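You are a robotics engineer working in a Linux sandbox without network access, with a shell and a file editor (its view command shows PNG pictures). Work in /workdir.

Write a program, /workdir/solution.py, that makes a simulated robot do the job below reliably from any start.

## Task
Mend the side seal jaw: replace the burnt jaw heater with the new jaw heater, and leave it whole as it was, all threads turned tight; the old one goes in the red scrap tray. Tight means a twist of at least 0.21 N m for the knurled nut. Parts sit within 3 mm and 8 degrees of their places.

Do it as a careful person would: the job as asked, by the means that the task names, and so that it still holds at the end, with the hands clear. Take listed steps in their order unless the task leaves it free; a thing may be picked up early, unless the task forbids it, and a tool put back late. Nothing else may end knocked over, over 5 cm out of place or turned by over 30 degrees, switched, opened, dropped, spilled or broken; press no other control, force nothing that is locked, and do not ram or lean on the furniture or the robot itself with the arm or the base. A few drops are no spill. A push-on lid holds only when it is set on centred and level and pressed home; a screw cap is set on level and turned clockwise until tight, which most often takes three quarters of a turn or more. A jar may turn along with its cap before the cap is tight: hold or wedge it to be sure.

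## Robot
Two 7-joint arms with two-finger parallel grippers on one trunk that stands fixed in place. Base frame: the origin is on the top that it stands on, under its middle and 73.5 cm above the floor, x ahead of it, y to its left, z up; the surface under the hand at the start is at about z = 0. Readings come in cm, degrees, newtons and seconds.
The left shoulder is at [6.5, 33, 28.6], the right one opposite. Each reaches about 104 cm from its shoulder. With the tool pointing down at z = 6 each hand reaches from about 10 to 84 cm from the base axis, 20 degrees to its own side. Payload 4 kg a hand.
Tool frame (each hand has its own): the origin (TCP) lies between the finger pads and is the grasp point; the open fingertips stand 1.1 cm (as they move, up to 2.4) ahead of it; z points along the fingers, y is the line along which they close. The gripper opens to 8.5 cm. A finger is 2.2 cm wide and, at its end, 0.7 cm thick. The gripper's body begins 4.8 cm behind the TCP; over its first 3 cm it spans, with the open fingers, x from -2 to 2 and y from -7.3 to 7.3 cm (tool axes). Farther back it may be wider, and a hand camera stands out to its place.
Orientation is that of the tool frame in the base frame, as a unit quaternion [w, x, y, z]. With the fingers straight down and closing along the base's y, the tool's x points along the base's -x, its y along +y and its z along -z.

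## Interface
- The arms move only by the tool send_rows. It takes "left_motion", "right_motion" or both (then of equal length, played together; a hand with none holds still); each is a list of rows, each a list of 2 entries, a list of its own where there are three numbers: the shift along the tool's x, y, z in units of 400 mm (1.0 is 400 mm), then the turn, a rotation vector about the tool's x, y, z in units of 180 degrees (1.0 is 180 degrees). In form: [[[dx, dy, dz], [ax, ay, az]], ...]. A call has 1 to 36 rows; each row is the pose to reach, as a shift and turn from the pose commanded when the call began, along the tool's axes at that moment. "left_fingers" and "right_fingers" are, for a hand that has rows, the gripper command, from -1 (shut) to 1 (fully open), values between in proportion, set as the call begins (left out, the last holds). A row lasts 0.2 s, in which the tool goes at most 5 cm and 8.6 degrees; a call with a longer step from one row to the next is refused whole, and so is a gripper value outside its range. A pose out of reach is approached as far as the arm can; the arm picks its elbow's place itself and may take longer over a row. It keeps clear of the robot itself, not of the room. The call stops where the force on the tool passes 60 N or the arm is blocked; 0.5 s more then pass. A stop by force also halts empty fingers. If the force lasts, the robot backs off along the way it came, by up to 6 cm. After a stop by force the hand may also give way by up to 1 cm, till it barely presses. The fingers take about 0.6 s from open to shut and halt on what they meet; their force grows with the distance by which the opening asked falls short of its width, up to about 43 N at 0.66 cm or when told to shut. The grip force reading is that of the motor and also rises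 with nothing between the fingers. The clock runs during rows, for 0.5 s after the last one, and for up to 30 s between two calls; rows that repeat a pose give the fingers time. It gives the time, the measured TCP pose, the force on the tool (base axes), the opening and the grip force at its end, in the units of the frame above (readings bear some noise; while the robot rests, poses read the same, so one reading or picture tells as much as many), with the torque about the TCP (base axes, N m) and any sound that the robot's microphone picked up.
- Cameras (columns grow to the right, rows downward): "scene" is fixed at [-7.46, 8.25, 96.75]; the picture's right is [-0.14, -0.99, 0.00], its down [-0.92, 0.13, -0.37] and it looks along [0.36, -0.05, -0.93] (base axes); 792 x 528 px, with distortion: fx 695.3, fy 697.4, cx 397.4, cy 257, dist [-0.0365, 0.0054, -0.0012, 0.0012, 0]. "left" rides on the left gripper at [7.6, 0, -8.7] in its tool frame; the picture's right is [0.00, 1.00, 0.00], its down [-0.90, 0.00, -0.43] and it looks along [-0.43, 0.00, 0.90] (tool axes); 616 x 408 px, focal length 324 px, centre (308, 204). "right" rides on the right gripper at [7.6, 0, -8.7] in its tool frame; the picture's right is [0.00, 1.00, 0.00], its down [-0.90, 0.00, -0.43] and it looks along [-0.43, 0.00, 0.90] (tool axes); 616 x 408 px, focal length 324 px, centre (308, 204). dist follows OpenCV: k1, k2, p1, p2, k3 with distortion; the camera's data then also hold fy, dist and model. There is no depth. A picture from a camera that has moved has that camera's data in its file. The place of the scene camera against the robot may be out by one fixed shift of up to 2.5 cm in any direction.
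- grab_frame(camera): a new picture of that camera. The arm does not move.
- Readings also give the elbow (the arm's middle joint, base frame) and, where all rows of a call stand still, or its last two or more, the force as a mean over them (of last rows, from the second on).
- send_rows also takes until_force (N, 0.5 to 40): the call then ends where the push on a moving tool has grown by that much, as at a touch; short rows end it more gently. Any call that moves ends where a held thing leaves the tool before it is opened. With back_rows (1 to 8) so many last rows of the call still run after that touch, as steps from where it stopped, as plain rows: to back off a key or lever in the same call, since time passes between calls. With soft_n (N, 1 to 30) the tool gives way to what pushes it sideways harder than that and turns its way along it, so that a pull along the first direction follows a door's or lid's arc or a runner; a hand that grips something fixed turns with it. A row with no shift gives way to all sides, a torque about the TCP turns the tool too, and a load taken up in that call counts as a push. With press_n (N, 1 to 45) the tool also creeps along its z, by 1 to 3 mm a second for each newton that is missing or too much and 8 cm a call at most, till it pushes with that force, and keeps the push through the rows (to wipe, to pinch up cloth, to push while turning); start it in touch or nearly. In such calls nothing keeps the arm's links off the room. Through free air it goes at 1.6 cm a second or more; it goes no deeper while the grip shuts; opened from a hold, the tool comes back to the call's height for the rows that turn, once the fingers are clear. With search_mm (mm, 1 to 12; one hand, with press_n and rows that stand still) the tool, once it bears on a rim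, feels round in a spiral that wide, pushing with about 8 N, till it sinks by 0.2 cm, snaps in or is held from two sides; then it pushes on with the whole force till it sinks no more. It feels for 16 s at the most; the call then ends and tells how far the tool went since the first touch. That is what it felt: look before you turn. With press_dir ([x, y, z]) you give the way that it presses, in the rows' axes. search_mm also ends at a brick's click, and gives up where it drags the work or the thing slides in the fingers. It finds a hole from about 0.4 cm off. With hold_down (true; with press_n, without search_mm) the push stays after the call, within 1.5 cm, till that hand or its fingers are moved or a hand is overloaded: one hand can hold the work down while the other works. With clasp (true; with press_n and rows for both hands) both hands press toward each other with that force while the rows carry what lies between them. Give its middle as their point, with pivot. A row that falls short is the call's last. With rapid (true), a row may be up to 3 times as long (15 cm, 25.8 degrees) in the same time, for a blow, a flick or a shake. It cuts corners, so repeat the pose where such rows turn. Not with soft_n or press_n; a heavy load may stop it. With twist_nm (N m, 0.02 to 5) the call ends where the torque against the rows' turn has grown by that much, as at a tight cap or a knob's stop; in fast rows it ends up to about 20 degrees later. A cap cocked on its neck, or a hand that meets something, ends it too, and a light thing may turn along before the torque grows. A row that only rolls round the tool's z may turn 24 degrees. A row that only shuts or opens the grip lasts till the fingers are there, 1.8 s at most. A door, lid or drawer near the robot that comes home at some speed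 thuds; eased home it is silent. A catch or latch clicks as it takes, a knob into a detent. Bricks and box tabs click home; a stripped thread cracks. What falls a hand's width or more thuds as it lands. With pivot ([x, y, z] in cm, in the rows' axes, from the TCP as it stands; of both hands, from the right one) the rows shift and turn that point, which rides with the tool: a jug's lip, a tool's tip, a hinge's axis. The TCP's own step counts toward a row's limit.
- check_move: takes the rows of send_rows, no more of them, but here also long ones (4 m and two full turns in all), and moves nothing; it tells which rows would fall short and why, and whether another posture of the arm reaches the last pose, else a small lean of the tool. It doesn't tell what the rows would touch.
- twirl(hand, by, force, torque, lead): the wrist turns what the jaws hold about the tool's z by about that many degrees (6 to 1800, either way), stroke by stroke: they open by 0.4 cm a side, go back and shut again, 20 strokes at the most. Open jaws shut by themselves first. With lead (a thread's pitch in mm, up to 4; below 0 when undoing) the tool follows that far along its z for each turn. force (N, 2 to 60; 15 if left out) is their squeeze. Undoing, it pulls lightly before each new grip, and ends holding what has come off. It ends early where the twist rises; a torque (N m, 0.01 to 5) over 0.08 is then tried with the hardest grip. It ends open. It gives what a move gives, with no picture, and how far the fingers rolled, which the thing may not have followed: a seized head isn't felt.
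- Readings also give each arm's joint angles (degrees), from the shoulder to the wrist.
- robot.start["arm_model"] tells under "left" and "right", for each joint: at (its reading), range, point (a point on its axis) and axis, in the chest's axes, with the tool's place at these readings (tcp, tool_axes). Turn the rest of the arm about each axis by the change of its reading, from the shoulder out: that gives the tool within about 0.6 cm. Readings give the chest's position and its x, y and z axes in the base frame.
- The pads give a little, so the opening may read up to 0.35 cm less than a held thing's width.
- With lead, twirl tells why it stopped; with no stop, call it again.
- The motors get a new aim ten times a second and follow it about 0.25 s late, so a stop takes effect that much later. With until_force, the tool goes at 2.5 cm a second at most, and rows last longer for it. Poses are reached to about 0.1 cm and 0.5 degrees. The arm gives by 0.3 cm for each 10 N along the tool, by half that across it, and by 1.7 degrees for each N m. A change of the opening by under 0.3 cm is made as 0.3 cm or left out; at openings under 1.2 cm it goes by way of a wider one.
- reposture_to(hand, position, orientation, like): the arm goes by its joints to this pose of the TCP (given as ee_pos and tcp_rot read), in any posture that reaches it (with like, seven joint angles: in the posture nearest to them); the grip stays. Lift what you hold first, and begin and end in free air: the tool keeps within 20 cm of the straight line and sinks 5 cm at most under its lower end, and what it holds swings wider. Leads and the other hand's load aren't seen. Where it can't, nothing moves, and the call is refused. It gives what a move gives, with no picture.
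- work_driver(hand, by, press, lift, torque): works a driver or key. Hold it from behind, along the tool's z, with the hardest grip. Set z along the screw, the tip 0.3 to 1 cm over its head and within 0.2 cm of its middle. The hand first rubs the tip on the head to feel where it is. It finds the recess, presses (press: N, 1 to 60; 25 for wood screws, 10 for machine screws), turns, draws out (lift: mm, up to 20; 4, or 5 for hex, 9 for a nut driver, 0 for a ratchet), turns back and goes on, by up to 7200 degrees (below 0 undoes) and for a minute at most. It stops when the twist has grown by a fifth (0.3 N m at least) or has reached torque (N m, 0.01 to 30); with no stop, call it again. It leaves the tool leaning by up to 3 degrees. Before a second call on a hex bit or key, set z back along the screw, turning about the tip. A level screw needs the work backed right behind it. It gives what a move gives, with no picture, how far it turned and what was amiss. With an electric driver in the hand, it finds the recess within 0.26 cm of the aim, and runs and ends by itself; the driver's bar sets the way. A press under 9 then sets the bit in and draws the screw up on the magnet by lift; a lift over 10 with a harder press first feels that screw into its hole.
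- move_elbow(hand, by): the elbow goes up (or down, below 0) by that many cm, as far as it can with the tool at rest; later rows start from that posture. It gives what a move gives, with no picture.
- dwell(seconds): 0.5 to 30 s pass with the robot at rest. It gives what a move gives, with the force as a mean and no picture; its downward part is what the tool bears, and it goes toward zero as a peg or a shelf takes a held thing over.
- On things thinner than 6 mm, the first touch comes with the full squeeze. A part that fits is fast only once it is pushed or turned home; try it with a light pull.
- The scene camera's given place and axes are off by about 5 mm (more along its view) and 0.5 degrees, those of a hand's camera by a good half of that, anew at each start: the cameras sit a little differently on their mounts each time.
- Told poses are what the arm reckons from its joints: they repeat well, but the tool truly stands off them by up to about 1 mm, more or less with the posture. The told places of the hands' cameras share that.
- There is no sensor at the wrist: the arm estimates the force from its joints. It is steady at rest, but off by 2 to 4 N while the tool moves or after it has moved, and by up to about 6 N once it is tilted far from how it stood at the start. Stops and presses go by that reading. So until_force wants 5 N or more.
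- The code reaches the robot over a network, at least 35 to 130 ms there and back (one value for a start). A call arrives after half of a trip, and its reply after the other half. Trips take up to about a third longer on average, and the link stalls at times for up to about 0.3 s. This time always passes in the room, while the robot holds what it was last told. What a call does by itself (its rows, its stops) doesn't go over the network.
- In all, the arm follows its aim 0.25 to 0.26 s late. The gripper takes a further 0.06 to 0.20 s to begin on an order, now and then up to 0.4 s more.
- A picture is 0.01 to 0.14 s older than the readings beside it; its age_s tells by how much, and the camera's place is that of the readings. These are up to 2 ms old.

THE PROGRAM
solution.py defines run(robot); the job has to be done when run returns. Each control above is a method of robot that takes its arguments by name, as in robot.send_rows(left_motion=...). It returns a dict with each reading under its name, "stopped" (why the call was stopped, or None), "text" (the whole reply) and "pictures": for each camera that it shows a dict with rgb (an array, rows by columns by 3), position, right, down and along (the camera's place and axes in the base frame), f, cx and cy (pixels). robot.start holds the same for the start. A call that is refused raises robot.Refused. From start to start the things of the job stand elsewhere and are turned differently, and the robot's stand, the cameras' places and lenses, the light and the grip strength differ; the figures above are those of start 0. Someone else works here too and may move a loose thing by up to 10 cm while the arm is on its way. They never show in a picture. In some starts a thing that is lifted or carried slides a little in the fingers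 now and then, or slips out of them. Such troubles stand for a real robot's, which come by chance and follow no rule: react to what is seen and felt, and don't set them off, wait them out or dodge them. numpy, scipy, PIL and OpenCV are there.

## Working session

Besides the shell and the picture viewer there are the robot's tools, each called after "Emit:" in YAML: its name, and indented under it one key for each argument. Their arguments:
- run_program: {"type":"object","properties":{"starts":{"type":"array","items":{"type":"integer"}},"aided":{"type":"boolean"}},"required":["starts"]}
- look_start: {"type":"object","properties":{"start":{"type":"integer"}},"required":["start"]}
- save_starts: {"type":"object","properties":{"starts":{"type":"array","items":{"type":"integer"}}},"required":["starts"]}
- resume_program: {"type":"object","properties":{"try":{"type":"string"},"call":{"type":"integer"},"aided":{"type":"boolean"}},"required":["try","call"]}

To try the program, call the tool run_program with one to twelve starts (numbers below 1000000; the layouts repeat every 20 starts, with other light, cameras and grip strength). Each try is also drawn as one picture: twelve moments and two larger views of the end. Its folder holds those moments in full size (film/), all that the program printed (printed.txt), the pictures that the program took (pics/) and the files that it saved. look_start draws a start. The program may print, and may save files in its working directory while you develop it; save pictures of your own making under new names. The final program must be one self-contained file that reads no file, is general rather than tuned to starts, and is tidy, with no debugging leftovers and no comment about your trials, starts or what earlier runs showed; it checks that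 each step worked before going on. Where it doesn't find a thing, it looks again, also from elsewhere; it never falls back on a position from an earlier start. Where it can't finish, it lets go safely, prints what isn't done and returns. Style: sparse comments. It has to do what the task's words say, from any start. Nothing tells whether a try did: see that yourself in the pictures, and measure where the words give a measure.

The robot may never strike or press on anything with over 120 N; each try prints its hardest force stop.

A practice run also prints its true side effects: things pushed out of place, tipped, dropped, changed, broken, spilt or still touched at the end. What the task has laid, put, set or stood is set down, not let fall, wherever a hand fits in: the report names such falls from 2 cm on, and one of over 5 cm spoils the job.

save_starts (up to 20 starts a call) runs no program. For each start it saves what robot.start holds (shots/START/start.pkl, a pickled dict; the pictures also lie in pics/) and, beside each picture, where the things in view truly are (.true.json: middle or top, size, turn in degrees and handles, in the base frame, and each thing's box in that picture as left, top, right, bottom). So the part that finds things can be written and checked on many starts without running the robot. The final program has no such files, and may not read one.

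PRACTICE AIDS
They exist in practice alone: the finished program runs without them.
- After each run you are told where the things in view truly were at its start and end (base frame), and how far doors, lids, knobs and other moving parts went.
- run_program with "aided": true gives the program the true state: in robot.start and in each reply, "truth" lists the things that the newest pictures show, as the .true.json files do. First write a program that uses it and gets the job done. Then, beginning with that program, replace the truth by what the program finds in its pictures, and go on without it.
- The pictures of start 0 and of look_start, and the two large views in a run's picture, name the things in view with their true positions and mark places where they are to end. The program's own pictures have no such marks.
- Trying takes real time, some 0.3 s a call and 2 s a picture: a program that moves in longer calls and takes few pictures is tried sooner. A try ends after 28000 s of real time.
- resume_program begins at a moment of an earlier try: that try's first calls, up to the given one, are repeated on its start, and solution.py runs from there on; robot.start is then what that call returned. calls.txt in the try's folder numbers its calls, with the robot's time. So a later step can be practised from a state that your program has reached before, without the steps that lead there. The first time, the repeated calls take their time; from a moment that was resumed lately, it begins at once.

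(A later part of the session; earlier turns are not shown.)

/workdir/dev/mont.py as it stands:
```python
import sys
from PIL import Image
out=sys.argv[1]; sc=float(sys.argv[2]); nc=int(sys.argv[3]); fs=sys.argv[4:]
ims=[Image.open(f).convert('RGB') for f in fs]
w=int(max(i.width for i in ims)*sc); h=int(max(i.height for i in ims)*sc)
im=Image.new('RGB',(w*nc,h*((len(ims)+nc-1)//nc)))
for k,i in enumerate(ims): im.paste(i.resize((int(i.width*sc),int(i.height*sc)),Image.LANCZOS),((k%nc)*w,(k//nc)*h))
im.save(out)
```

```bash
cd /workdir; for s in 1 2 3 5 6 7 9; do echo == $s; grep -A0 -E '^(off|above|touch|search)' runs/010_start$s/log.txt | cut -c1-300;  grep -E 'truth (tw|touch|search|released)' runs/010_start$s/log.txt | cut -c1-200; grep -E '^twirl' runs/010_start$s/log.txt | cut -c1-330; done
```

```text
== 1
off 0.3 ang 219 press 5
above t 156.1 [38.62, 5.2, 17.32] F [1.2, 0.4, -2.7] Tz -0.04 g 2.76 J [87, 48, 83, 103, -50, 77, -52]  
touch t 158.2 [38.63, 5.2, 16.98] F [0.2, 0.3, -1.0] Tz -0.07 g 2.76 J [87, 48, 83, 103, -50, 76, -52] stopped in row 8 (left hand): the force on the tool changed by as much as was asked; the commanded pose now lies on the row's line, as far along as the tool got 
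--
search t 162.6 [38.77, 5.3, 16.2] F [1.0, -0.5, -0.5] Tz 0.07 g 2.76 J [87, 49, 82, 104, -50, 75, -51] stopped in row 5 (left hand): it sank and bears again, or is held from two sides; the commanded pose is now the measured one 
  truth touch [('side ', [40.8, 9.5, 7.2], -116.0, 0), ('knurl', [42.8, 13.6, 13.7], -116.0, 0), ('knurl', [38.6, 5.2, 15.2], -43.0, 0)]
  truth search [('side ', [40.8, 9.5, 7.2], -116.0, 0), ('knurl', [42.8, 13.6, 13.7], -116.0, 0), ('knurl', [38.8, 5.3, 14.3], -43.0, 0)]
  truth released [('side ', [40.8, 9.5, 7.2], -116.0, 0), ('knurl', [42.8, 13.6, 13.7], -116.0, 0), ('knurl', [38.8, 5.3, 14.3], -43.0, 0)]
  truth tw [('side ', [40.8, 9.5, 7.2], -116.0, 0), ('knurl', [42.8, 13.6, 13.7], -116.0, 0), ('knurl', [38.8, 5.3, 13.8], -72.0, 0)]
  truth tw [('side ', [40.8, 9.5, 7.2], -116.0, 0), ('knurl', [42.8, 13.6, 13.7], -116.0, 0), ('knurl', [38.8, 5.3, 13.8], 168.0, 0)]
  truth tw [('side ', [40.8, 9.5, 7.2], -116.0, 0), ('knurl', [42.8, 13.6, 13.7], -116.0, 0), ('knurl', [38.8, 5.3, 13.8], 48.0, 0)]
  truth tw [('side ', [40.8, 9.5, 7.2], -116.0, 0), ('knurl', [42.8, 13.6, 13.7], -116.0, 0), ('knurl', [38.8, 5.3, 13.7], -65.0, 0)]
  truth tw [('side ', [40.8, 9.5, 7.2], -116.0, 0), ('knurl', [42.8, 13.6, 13.7], -116.0, 0), ('knurl', [38.8, 5.3, 13.7], -67.0, 0)]
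twirl t 283.1 [38.78, 5.31, 15.47] F [1.7, 0.2, -0.3] Tz 0.06 g 4.19 J [20, 30, -29, 102, 17, 53, 74]  
twirl t 291.3 [38.8, 5.36, 15.46] F [1.7, -1.5, -2.5] Tz -0.07 g 4.19 J [1, 43, -64, 102, 43, 64, 170]  
twirl t 313.3 [38.8, 5.33, 15.46] F [0.8, 0.3, -2.1] Tz 0.04 g 4.19 J [1, 43, -64, 102, 43, 64, 170]  
twirl t 343.9 [38.8, 5.33, 15.36] F [1.4, 0.0, -2.2] Tz -0.13 g 4.28 J [2, 42, -62, 101, 41, 64, 159] it turns too hard, or the strokes slip, at about 0.59 N m 
twirl t 366.3 [38.85, 5.28, 15.37] F [0.0, -0.4, -0.3] Tz -0.05 g 4.15 J [2, 42, -62, 101, 41, 64, 158]  
== 2
off 0.0 ang 184 press 8
above t 159.5 [27.9, 16.69, 17.36] F [1.0, 0.7, 1.3] Tz 0.01 g 2.81 J [54, 6, 20, 129, -3, 45, -95]  
touch t 162.8 [27.89, 16.69, 16.13] F [1.0, -0.3, -2.2] Tz 0.06 g 2.81 J [54, 8, 20, 130, -4, 43, -95] stopped in row 13 (left hand): the force on the tool changed by as much as was asked; the commanded pose now lies on the row's line, as far along as the tool got 
  truth touch [('side ', [29.0, 21.1, 7.2], -104.0, 0), ('knurl', [30.1, 25.6, 13.7], -104.0, 0), ('knurl', [27.9, 16.7, 14.3], -34.0, 0)]
  truth released [('side ', [29.0, 21.1, 7.2], -104.0, 0), ('knurl', [30.1, 25.6, 13.7], -104.0, 0), ('knurl', [27.9, 16.7, 14.3], -34.0, 0)]
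  truth tw [('side ', [28.9, 21.1, 7.2], -104.0, 0), ('knurl', [30.1, 25.6, 13.7], -104.0, 0), ('knurl', [27.8, 16.7, 13.8], 103.0, 0)]
  truth tw [('side ', [28.9, 21.1, 7.2], -104.0, 0), ('knurl', [30.1, 25.6, 13.7], -104.0, 0), ('knurl', [27.8, 16.7, 13.8], -18.0, 0)]
  truth tw [('side ', [28.9, 21.1, 7.2], -104.0, 0), ('knurl', [30.1, 25.6, 13.7], -104.0, 0), ('knurl', [27.8, 16.7, 13.7], -57.0, 0)]
  truth tw [('side ', [28.9, 21.1, 7.2], -104.0, 0), ('knurl', [30.1, 25.6, 13.7], -104.0, 0), ('knurl', [27.8, 16.7, 13.7], -58.0, 0)]
  truth tw [('side ', [28.9, 21.1, 7.2], -104.0, 0), ('knurl', [30.1, 25.6, 13.7], -104.0, 0), ('knurl', [27.8, 16.7, 13.7], -68.0, 0)]
twirl t 295.7 [27.81, 16.62, 15.4] F [1.1, 0.8, 0.8] Tz -0.02 g 4.16 J [6, 12, -35, 129, 11, 42, 78]  
twirl t 303.8 [27.85, 16.7, 15.4] F [0.5, -0.4, 0.1] Tz 0.02 g 4.16 J [-19, 25, -72, 128, 33, 48, 172]  
twirl t 324.8 [27.82, 16.69, 15.35] F [1.1, 0.7, 0.3] Tz 0.08 g 4.16 J [-22, 41, -89, 128, 48, 62, 131] the twist at the wrist rose to the torque asked for 
twirl t 342.5 [27.89, 16.56, 15.37] F [-0.1, -0.6, 0.1] Tz 0.0 g 4.11 J [-22, 42, -90, 128, 49, 63, 129]  
twirl t 360.0 [27.89, 16.58, 15.36] F [1.2, 0.3, 0.0] Tz 0.06 g 4.08 J [-22, 42, -90, 128, 49, 63, 129]  
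== 3
off 0.2 ang 302 press 12
above t 155.2 [28.92, 27.57, 17.35] F [-2.1, 1.3, -0.9] Tz -0.05 g 2.76 J [90, 28, 105, 135, -32, 58, -51]  
touch t 157.3 [28.91, 27.59, 16.98] F [-1.5, 1.0, 0.4] Tz -0.12 g 2.76 J [89, 28, 104, 135, -33, 57, -51] stopped in row 8 (left hand): the force on the tool changed by as much as was asked; the commanded pose now lies on the row's line, as far along as the tool got 
--
search t 161.3 [28.76, 27.73, 16.14] F [-1.9, 1.0, 0.9] Tz 0.01 g 2.76 J [87, 28, 102, 136, -34, 55, -50] stopped in row 5 (left hand): it sank and bears again, or is held from two sides; the commanded pose is now the measured one 
  truth touch [('side ', [31.4, 31.5, 7.2], -125.0, 0), ('knurl', [34.1, 35.2, 13.7], -125.0, 0), ('knurl', [29.0, 27.5, 15.2], -47.0, 0)]
  truth search [('side ', [31.4, 31.5, 7.2], -125.0, 0), ('knurl', [34.1, 35.2, 13.7], -125.0, 0), ('knurl', [28.8, 27.7, 14.3], -47.0, 0)]
  truth released [('side ', [31.4, 31.5, 7.2], -125.0, 0), ('knurl', [34.1, 35.2, 13.7], -125.0, 0), ('knurl', [28.8, 27.7, 14.3], -47.0, 0)]
  truth tw [('side ', [31.4, 31.5, 7.2], -125.0, 0), ('knurl', [34.1, 35.2, 13.7], -125.0, 0), ('knurl', [28.8, 27.7, 13.7], -62.0, 0)]
  truth tw [('side ', [31.4, 31.5, 7.2], -125.0, 0), ('knurl', [34.1, 35.2, 13.7], -125.0, 0), ('knurl', [28.8, 27.7, 13.7], -66.0, 0)]
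  truth tw [('side ', [31.4, 31.5, 7.2], -125.0, 0), ('knurl', [34.1, 35.2, 13.7], -125.0, 0), ('knurl', [28.8, 27.7, 13.7], -68.0, 0)]
  truth tw [('side ', [31.4, 31.5, 7.2], -125.0, 0), ('knurl', [34.1, 35.2, 13.7], -125.0, 0), ('knurl', [28.8, 27.7, 13.7], -70.0, 0)]
  truth tw [('side ', [31.4, 31.5, 7.2], -125.0, 0), ('knurl', [34.1, 35.2, 13.7], -125.0, 0), ('knurl', [28.8, 27.7, 13.7], -71.0, 0)]
twirl t 314.1 [28.91, 27.77, 15.55] F [0.2, 1.0, -1.3] Tz 0.08 g 4.16 J [84, 10, 81, 137, -15, 42, -5] the twist at the wrist rose to the torque asked for 
twirl t 326.0 [28.93, 27.76, 15.54] F [-0.1, -0.8, -1.2] Tz 0.03 g 4.16 J [82, 9, 78, 137, -13, 42, -3] the twist at the wrist rose to the torque asked for 
twirl t 338.0 [28.96, 27.75, 15.53] F [-1.3, -1.3, 1.7] Tz -0.13 g 4.16 J [80, 8, 75, 137, -12, 41, 0] the twist at the wrist rose to the torque asked for 
twirl t 346.1 [28.7, 27.62, 15.55] F [-0.1, 0.7, -1.8] Tz 0.04 g 4.16 J [38, 4, 26, 137, -2, 40, 106]  
twirl t 363.6 [28.77, 27.72, 15.51] F [0.1, -1.1, -1.4] Tz -0.15 g 4.16 J [31, 4, 20, 136, -2, 40, 104]  
== 5
off 0.1 ang 329 press 12
above t 149.0 [27.52, 5.32, 17.4] F [-1.5, -0.1, -1.3] Tz 0.13 g 2.85 J [108, 44, 92, 117, -47, 72, -45]  
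touch t 151.0 [27.5, 5.33, 16.99] F [0.3, 1.1, -0.5] Tz 0.12 g 2.85 J [108, 44, 92, 118, -47, 72, -45] stopped in row 7 (left hand): the force on the tool changed by as much as was asked; the commanded pose now lies on the row's line, as far along as the tool got 
--
search t 156.4 [27.21, 5.19, 16.18] F [-0.6, -0.7, 1.8] Tz 0.14 g 2.85 J [108, 44, 90, 119, -48, 70, -45] stopped in row 5 (left hand): it sank and bears again, or is held from two sides; the commanded pose is now the measured one 
  truth touch [('side ', [29.6, 9.3, 7.2], -121.0, 0), ('knurl', [32.0, 13.2, 13.7], -121.0, 0), ('knurl', [27.5, 5.4, 15.2], -46.0, 0)]
  truth search [('side ', [29.6, 9.3, 7.2], -121.0, 0), ('knurl', [32.0, 13.2, 13.7], -121.0, 0), ('knurl', [27.3, 5.3, 14.3], -47.0, 0)]
  truth released [('side ', [29.6, 9.3, 7.2], -121.0, 0), ('knurl', [32.0, 13.2, 13.7], -121.0, 0), ('knurl', [27.3, 5.3, 14.3], -47.0, 0)]
  truth tw [('side ', [29.7, 9.3, 7.2], -121.0, 0), ('knurl', [32.0, 13.2, 13.7], -121.0, 0), ('knurl', [27.3, 5.3, 13.9], -117.0, 0)]
  truth tw [('side ', [29.7, 9.3, 7.2], -121.0, 0), ('knurl', [32.0, 13.2, 13.7], -121.0, 0), ('knurl', [27.3, 5.3, 13.9], 123.0, 0)]
  truth tw [('side ', [29.7, 9.3, 7.2], -121.0, 0), ('knurl', [32.0, 13.2, 13.7], -121.0, 0), ('knurl', [27.3, 5.3, 13.9], 3.0, 0)]
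  truth tw [('side ', [29.7, 9.3, 7.2], -121.0, 0), ('knurl', [32.0, 13.2, 13.7], -121.0, 0), ('knurl', [27.3, 5.3, 13.8], -118.0, 0)]
  truth tw [('side ', [29.7, 9.3, 7.2], -121.0, 0), ('knurl', [32.0, 13.2, 13.7], -121.0, 0), ('knurl', [27.3, 5.3, 13.8], 122.0, 0)]
twirl t 266.1 [27.29, 5.24, 15.53] F [0.6, 0.1, 1.4] Tz 0.07 g 4.19 J [39, 19, -17, 117, 8, 45, 81]  
twirl t 274.2 [27.33, 5.32, 15.5] F [-0.4, -1.5, 0.2] Tz 0.02 g 4.19 J [8, 31, -62, 116, 35, 54, 174]  
twirl t 295.6 [27.33, 5.28, 15.45] F [-0.7, -1.1, -0.2] Tz 0.07 g 4.19 J [6, 34, -67, 116, 39, 56, 169]  
twirl t 317.8 [27.32, 5.33, 15.48] F [0.5, -1.5, 1.0] Tz 0.1 g 4.19 J [5, 37, -71, 116, 42, 58, 165]  
twirl t 340.1 [27.35, 5.27, 15.46] F [-0.4, 0.1, 0.3] Tz -0.04 g 4.19 J [4, 39, -74, 116, 44, 60, 163]  
== 6
off 0.1 ang 217 press 8
above t 157.3 [14.72, -0.84, 17.33] F [-0.7, -0.3, 0.3] Tz -0.2 g 2.75 J [132, 39, 87, 118, -43, 66, -51]  
touch t 160.7 [14.71, -0.83, 16.17] F [0.3, -0.7, 0.6] Tz -0.02 g 2.75 J [131, 39, 85, 119, -44, 65, -50] stopped in row 14 (left hand): the force on the tool changed by as much as was asked; the commanded pose now lies on the row's line, as far along as the tool got 
  truth touch [('side ', [13.2, 3.5, 7.2], -71.0, 0), ('knurl', [11.7, 7.8, 13.7], -71.0, 0), ('knurl', [14.7, -0.9, 14.3], 13.0, 0)]
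  truth released [('side ', [13.2, 3.5, 7.2], -71.0, 0), ('knurl', [11.7, 7.8, 13.7], -71.0, 0), ('knurl', [14.7, -0.9, 14.3], 13.0, 0)]
  truth tw [('side ', [13.4, 3.5, 7.2], -70.0, 0), ('knurl', [11.8, 7.8, 13.7], -70.0, 0), ('knurl', [14.9, -0.9, 13.9], 180.0, 0)]
  truth tw [('side ', [13.4, 3.5, 7.2], -70.0, 0), ('knurl', [11.8, 7.8, 13.7], -70.0, 0), ('knurl', [14.9, -0.9, 13.9], 60.0, 0)]
  truth tw [('side ', [13.4, 3.5, 7.2], -70.0, 0), ('knurl', [11.8, 7.8, 13.7], -70.0, 0), ('knurl', [14.9, -0.9, 13.8], -60.0, 0)]
  truth tw [('side ', [13.4, 3.5, 7.2], -70.0, 0), ('knurl', [11.8, 7.8, 13.7], -70.0, 0), ('knurl', [14.9, -0.9, 13.8], 179.0, 0)]
  truth tw [('side ', [13.4, 3.5, 7.2], -70.0, 0), ('knurl', [11.8, 7.8, 13.7], -70.0, 0), ('knurl', [14.9, -0.9, 13.8], 60.0, 0)]
twirl t 272.8 [14.95, -0.77, 15.48] F [-1.9, -0.1, 0.6] Tz -0.29 g 4.16 J [46, 22, -37, 116, 18, 47, 72]  
twirl t 281.0 [14.93, -0.8, 15.45] F [-0.5, -0.3, 0.4] Tz -0.22 g 4.16 J [26, 41, -76, 116, 46, 62, 162]  
twirl t 303.0 [14.93, -0.81, 15.43] F [0.6, 0.2, 0.0] Tz -0.37 g 4.16 J [26, 42, -78, 116, 47, 63, 160]  
twirl t 325.1 [14.93, -0.76, 15.37] F [-1.1, -0.2, -0.3] Tz -0.31 g 4.16 J [25, 43, -79, 116, 48, 64, 160]  
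twirl t 347.1 [14.91, -0.82, 15.35] F [-0.5, -0.7, 0.6] Tz -0.1 g 4.16 J [26, 44, -79, 116, 49, 65, 159]  
== 7
off 0.3 ang 231 press 5
above t 155.3 [26.01, 17.4, 17.48] F [0.2, 1.8, -2.1] Tz 0.1 g 2.83 J [38, 54, -66, 76, 49, 79, 66]  
touch t 158.0 [26.0, 17.39, 16.97] F [0.2, 1.4, -1.3] Tz -0.03 g 2.83 J [38, 55, -66, 76, 49, 79, 66] stopped in row 10 (right hand): the force on the tool changed by as much as was asked; the commanded pose now lies on the row's line, as far along as the tool got 
--
search t 164.1 [26.33, 17.54, 16.18] F [-1.3, 2.5, -0.6] Tz 0.02 g 2.83 J [38, 55, -65, 76, 49, 78, 66] stopped in row 5 (right hand): it sank and bears again, or is held from two sides; the commanded pose is now the measured one 
  truth touch [('side ', [22.2, 19.8, 7.2], -29.0, 0), ('knurl', [18.2, 22.0, 13.7], -29.0, 0), ('knurl', [25.9, 17.4, 15.2], 47.0, 1)]
  truth search [('side ', [22.2, 19.8, 7.2], -29.0, 0), ('knurl', [18.2, 22.0, 13.7], -29.0, 0), ('knurl', [26.2, 17.6, 14.3], 47.0, 0)]
  truth released [('side ', [22.2, 19.8, 7.2], -29.0, 0), ('knurl', [18.2, 22.0, 13.7], -29.0, 0), ('knurl', [26.2, 17.6, 14.3], 47.0, 0)]
  truth tw [('side ', [22.2, 19.8, 7.2], -29.0, 0), ('knurl', [18.2, 22.0, 13.7], -29.0, 0), ('knurl', [26.2, 17.6, 13.8], -91.0, 0)]
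  truth tw [('side ', [22.2, 19.8, 7.2], -29.0, 0), ('knurl', [18.2, 22.0, 13.7], -29.0, 0), ('knurl', [26.2, 17.6, 13.8], 148.0, 0)]
  truth tw [('side ', [22.2, 19.8, 7.2], -29.0, 0), ('knurl', [18.2, 22.0, 13.7], -29.0, 0), ('knurl', [26.2, 17.6, 13.7], 29.0, 0)]
  truth tw [('side ', [22.2, 19.8, 7.2], -29.0, 0), ('knurl', [18.2, 22.0, 13.7], -29.0, 0), ('knurl', [26.2, 17.6, 13.7], 24.0, 0)]
  truth tw [('side ', [22.2, 19.8, 7.2], -29.0, 0), ('knurl', [18.2, 22.0, 13.7], -28.0, 0), ('knurl', [26.2, 17.6, 13.7], -5.0, 0)]
twirl t 310.8 [26.27, 17.54, 15.45] F [-1.0, 2.0, -2.5] Tz 0.02 g 4.16 J [75, 39, 12, 79, -8, 62, -84]  
twirl t 327.8 [26.21, 17.54, 15.48] F [-1.8, 1.1, 1.2] Tz 0.09 g 4.16 J [74, 39, 10, 79, -7, 62, -84]  
twirl t 344.7 [26.25, 17.55, 15.43] F [0.0, 0.7, -0.5] Tz -0.03 g 4.16 J [73, 39, 9, 79, -6, 62, -85]  
twirl t 362.9 [26.29, 17.49, 15.31] F [0.8, 1.3, -0.1] Tz 0.04 g 4.12 J [73, 39, 8, 79, -6, 62, -84]  
twirl t 381.0 [26.32, 17.51, 15.3] F [1.0, 1.1, -0.6] Tz 0.01 g 4.12 J [72, 39, 8, 79, -6, 62, -85]  
== 9
off 0.2 ang 194 press 12
above t 154.6 [19.22, 13.2, 17.4] F [1.1, -1.1, -2.4] Tz 0.27 g 2.81 J [35, 62, -88, 90, 62, 88, 50]  
touch t 156.6 [19.2, 13.2, 17.01] F [4.1, 0.3, 0.1] Tz 0.39 g 2.81 J [35, 62, -88, 90, 62, 88, 50] stopped in row 7 (right hand): the force on the tool changed by as much as was asked; the commanded pose now lies on the row's line, as far along as the tool got 
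--
search t 161.1 [19.38, 13.21, 16.17] F [2.4, -1.3, 0.5] Tz 0.22 g 2.81 J [35, 63, -86, 91, 63, 86, 50] stopped in row 5 (right hand): it sank and bears again, or is held from two sides; the commanded pose is now the measured one 
  truth touch [('side ', [22.7, 16.3, 7.2], -138.0, 0), ('knurl', [26.1, 19.4, 13.7], -138.0, 0), ('knurl', [19.1, 13.2, 15.2], -60.0, 1)]
  truth search [('side ', [22.7, 16.3, 7.2], -138.0, 0), ('knurl', [26.1, 19.4, 13.7], -138.0, 0), ('knurl', [19.3, 13.2, 14.3], -60.0, 0)]
  truth released [('side ', [22.7, 16.3, 7.2], -138.0, 0), ('knurl', [26.1, 19.4, 13.7], -138.0, 0), ('knurl', [19.3, 13.2, 14.3], -60.0, 0)]
  truth tw [('side ', [22.7, 16.3, 7.2], -138.0, 0), ('knurl', [26.1, 19.4, 13.7], -138.0, 0), ('knurl', [19.3, 13.2, 13.7], -71.0, 0)]
  truth tw [('side ', [22.7, 16.3, 7.2], -138.0, 0), ('knurl', [26.1, 19.4, 13.7], -138.0, 0), ('knurl', [19.3, 13.2, 13.7], -73.0, 0)]
  truth tw [('side ', [22.7, 16.3, 7.2], -138.0, 0), ('knurl', [26.1, 19.4, 13.7], -138.0, 0), ('knurl', [19.3, 13.2, 13.7], -83.0, 0)]
  truth tw [('side ', [22.7, 16.3, 7.2], -138.0, 0), ('knurl', [26.1, 19.4, 13.7], -138.0, 0), ('knurl', [19.3, 13.2, 13.7], -84.0, 0)]
  truth tw [('side ', [22.7, 16.3, 7.2], -138.0, 0), ('knurl', [26.1, 19.4, 13.7], -138.0, 0), ('knurl', [19.3, 13.2, 13.7], -85.0, 0)]
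twirl t 301.9 [19.34, 13.25, 15.5] F [2.7, -2.0, -1.2] Tz 0.17 g 4.16 J [80, 32, 9, 93, -5, 56, 24] the twist at the wrist rose to the torque asked for 
twirl t 313.7 [19.34, 13.25, 15.49] F [2.6, -1.1, -1.2] Tz 0.17 g 4.16 J [79, 32, 8, 93, -5, 55, 23] the twist at the wrist rose to the torque asked for 
twirl t 325.9 [19.37, 13.25, 15.46] F [2.1, -2.1, -1.1] Tz 0.19 g 4.16 J [81, 32, 10, 93, -6, 56, 13] the twist at the wrist rose to the torque asked for 
twirl t 334.8 [19.28, 13.19, 15.49] F [2.5, -1.6, 0.3] Tz 0.11 g 4.16 J [90, 33, 24, 94, -15, 56, -100]  
twirl t 350.7 [19.35, 13.21, 15.47] F [0.8, -0.2, -1.3] Tz 0.23 g 4.16 J [96, 34, 34, 94, -22, 58, -154]  
```

```bash
cd /workdir; for s in 4 2; do sed -n '1,/loose/p' runs/010_start$s/log.txt | cut -c1-200; done; head -40 runs/010_start4/calls.txt | cut -c1-220
```

```text
  truth survey [('side ', [33.8, 5.5, 7.2], -54.0, 0), ('knurl', [31.2, 9.2, 13.7], -54.0, 0), ('knurl', [36.5, 1.8, 13.7], -54.0, 0)]
  truth survey [('side ', [33.8, 5.5, 7.2], -54.0, 0), ('knurl', [31.2, 9.2, 13.7], -54.0, 0), ('knurl', [36.5, 1.8, 13.7], -54.0, 0)]
  truth pre [('side ', [33.8, 5.5, 7.2], -54.0, 0), ('knurl', [31.2, 9.2, 13.7], -54.0, 0), ('knurl', [36.5, 1.8, 13.7], -54.0, 0)]
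at nut t 30.8 [36.48, 1.81, 15.52] F [1.2, -1.1, -0.4] Tz 0.05 g 3.8 J [26, 30, -28, 101, 17, 54, 84]  
undo t 34.8 [36.5, 1.75, 15.6] F [-0.8, -1.9, 1.4] Tz -0.01 g 2.84 J [92, 56, 88, 103, -57, 82, -46]  
undo t 44.4 [36.52, 1.8, 15.6] F [2.1, 2.6, 2.2] Tz 0.03 g 2.76 J [92, 56, 89, 104, -57, 81, -46]  
undo t 55.4 [36.43, 1.63, 15.69] F [-1.9, -5.8, -0.4] Tz 0.15 g 2.81 J [92, 55, 88, 103, -57, 81, -47]  
undo t 66.7 [36.38, 1.68, 15.67] F [-0.1, -1.3, -0.4] Tz 0.02 g 2.84 J [93, 55, 88, 104, -57, 81, -46]  
undo t 77.5 [36.43, 1.67, 15.7] F [-0.1, -5.7, 1.6] Tz 0.02 g 2.76 J [92, 55, 88, 104, -56, 81, -46]  
undo t 85.7 [36.42, 1.68, 15.76] F [-0.7, -3.2, 1.7] Tz -0.03 g 2.81 J [92, 55, 88, 104, -56, 81, -46]  
undo t 95.5 [36.4, 1.65, 15.92] F [-1.4, 2.3, 1.1] Tz -0.08 g 2.84 J [93, 55, 88, 103, -56, 81, -47]  
undo t 103.0 [36.42, 1.63, 15.94] F [-1.9, 3.2, -0.3] Tz 0.0 g 2.76 J [93, 55, 88, 103, -56, 81, -47]  
undo t 110.7 [36.35, 1.58, 16.02] F [-1.8, 1.1, 0.8] Tz -0.02 g 2.81 J [93, 55, 88, 103, -56, 81, -47]  
undo t 120.9 [36.37, 1.6, 16.05] F [-1.9, -0.3, 1.0] Tz 0.02 g 2.84 J [92, 54, 88, 103, -56, 81, -47]  
undo t 130.6 [36.36, 1.55, 16.19] F [-3.4, -2.7, 0.7] Tz -0.06 g 2.76 J [93, 54, 88, 103, -56, 81, -47]  
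undo t 140.8 [36.37, 1.55, 16.26] F [-3.1, -1.9, 0.6] Tz -0.02 g 2.84 J [93, 55, 88, 103, -56, 81, -48]  
undo t 150.8 [36.39, 1.61, 16.36] F [-0.7, -1.4, 0.3] Tz -0.06 g 2.84 J [93, 54, 88, 103, -56, 81, -47]  
  truth loose [('side ', [33.8, 5.4, 7.2], -55.0, 0), ('knurl', [31.1, 9.2, 13.7], -55.0, 0), ('knurl', [36.5, 1.7, 14.5], 21.0, 1)]
  truth survey [('side ', [29.0, 21.1, 7.2], -104.0, 0), ('knurl', [30.1, 25.6, 13.7], -104.0, 0), ('knurl', [27.9, 16.7, 13.7], -104.0, 0)]
  truth survey [('side ', [29.0, 21.1, 7.2], -104.0, 0), ('knurl', [30.1, 25.6, 13.7], -104.0, 0), ('knurl', [27.9, 16.7, 13.7], -104.0, 0)]
  truth pre [('side ', [29.0, 21.1, 7.2], -104.0, 0), ('knurl', [30.1, 25.6, 13.7], -104.0, 0), ('knurl', [27.9, 16.7, 13.7], -104.0, 0)]
at nut t 27.4 [27.93, 16.71, 15.57] F [-0.1, 0.1, 0.7] Tz -0.1 g 3.77 J [23, 10, -15, 129, 4, 42, 96]  
undo t 31.0 [27.81, 16.71, 15.61] F [-3.8, 2.7, 0.1] Tz 0.09 g 2.83 J [102, 36, 96, 131, -42, 61, -44]  
undo t 42.2 [27.82, 16.65, 15.72] F [-2.1, 1.5, -0.5] Tz 0.08 g 2.76 J [102, 29, 90, 131, -36, 55, -52]  
undo t 52.4 [27.83, 16.71, 15.61] F [-2.6, -0.8, 0.8] Tz 0.06 g 2.81 J [101, 23, 84, 131, -31, 50, -60]  
undo t 62.6 [27.83, 16.67, 15.68] F [-1.7, 0.3, 0.6] Tz 0.03 g 2.83 J [100, 22, 83, 132, -30, 50, -61]  
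undo t 73.2 [27.86, 16.74, 15.81] F [0.1, 3.1, 1.1] Tz -0.03 g 2.76 J [100, 22, 82, 131, -29, 50, -63]  
undo t 81.0 [27.82, 16.65, 15.81] F [-1.1, 0.2, 0.0] Tz -0.03 g 2.81 J [100, 21, 81, 131, -28, 49, -64]  
undo t 91.3 [27.86, 16.74, 15.83] F [0.9, 3.1, 0.5] Tz 0.06 g 2.83 J [100, 20, 80, 131, -27, 48, -66]  
undo t 101.6 [27.87, 16.75, 16.01] F [2.3, 2.5, 0.9] Tz -0.06 g 2.76 J [93, 14, 68, 131, -18, 45, -76]  
undo t 111.9 [27.89, 16.72, 16.07] F [-0.8, 0.5, 2.0] Tz 0.07 g 2.81 J [84, 11, 54, 131, -12, 44, -84]  
undo t 122.7 [27.88, 16.68, 15.99] F [1.0, -1.2, -1.7] Tz 0.07 g 2.83 J [55, 8, 21, 130, -5, 42, -94]  
undo t 133.7 [27.9, 16.64, 16.14] F [-1.4, 1.4, -0.7] Tz 0.03 g 2.76 J [55, 8, 21, 130, -4, 43, -94]  
undo t 143.7 [27.89, 16.72, 16.13] F [1.1, -0.1, 0.4] Tz 0.0 g 2.81 J [59, 8, 26, 130, -5, 43, -93]  
undo t 153.9 [27.88, 16.64, 16.18] F [-0.2, 0.0, -0.8] Tz 0.01 g 2.81 J [54, 8, 20, 130, -4, 43, -94]  
  truth loose [('side ', [29.0, 21.1, 7.2], -104.0, 0), ('knurl', [30.1, 25.6, 13.7], -104.0, 0), ('knurl', [27.9, 16.6, 14.4], -32.0, 1)]
1 0.8 s send_rows
2 9.9 s reposture_to
3 10.8 s send_rows
4 19.5 s reposture_to
5 19.6 s grab_frame
6 19.6 s grab_frame
7 23.4 s send_rows
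8 27.9 s send_rows
9 28.0 s grab_frame
10 29.2 s send_rows
11 30.0 s send_rows
12 30.8 s send_rows
13 34.8 s send_rows
14 35.8 s send_rows
15 38.7 s send_rows
16 39.5 s send_rows
17 40.3 s send_rows
18 41.1 s send_rows
19 44.4 s send_rows
20 45.6 s send_rows
21 48.8 s send_rows
22 49.5 s send_rows
23 50.3 s send_rows
24 51.1 s send_rows
25 55.4 s send_rows
26 57.8 s send_rows
27 61.0 s send_rows
28 61.8 s send_rows
29 62.5 s send_rows
30 63.3 s send_rows
31 66.7 s send_rows
32 67.7 s send_rows
33 70.8 s send_rows
34 71.6 s send_rows
35 72.4 s send_rows
36 73.1 s send_rows
37 77.5 s send_rows
38 79.2 s send_rows
39 82.3 s send_rows
40 85.7 s send_rows
```

```bash
cd /workdir; ls runs/006_start0/pics runs/008_start0/pics | grep png | tr '\n' ' '; python3 dev/mont.py pics/m1.png 0.75 4 runs/006_start0/pics/*left.png;  python3 dev/mont.py pics/m2.png 0.75 4 runs/008_start0/pics/*left.png
```

```text
102_left.png 104_left.png 106_left.png 108_left.png 115_left.png 120_left.png 122_left.png 126_left.png 128_left.png 130_left.png 132_left.png 138_left.png 144_left.png 146_left.png 149_left.png 152_left.png 154_left.png 154_left.png 158_left.png 162_left.png 166_left.png 170_left.png 173_left.png 175_left.png 178_left.png 182_left.png 184_left.png 187_left.png 191_left.png 193_left.png 195_left.png 198_left.png 200_left.png 203_left.png 210_left.png 213_left.png 217_left.png 221_left.png 226_left.png 232_left.png 235_left.png 240_left.png 244_left.png 248_left.png 254_left.png 258_left.png 262_left.png 266_left.png 269_left.png 276_left.png 279_left.png 282_left.png 
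```

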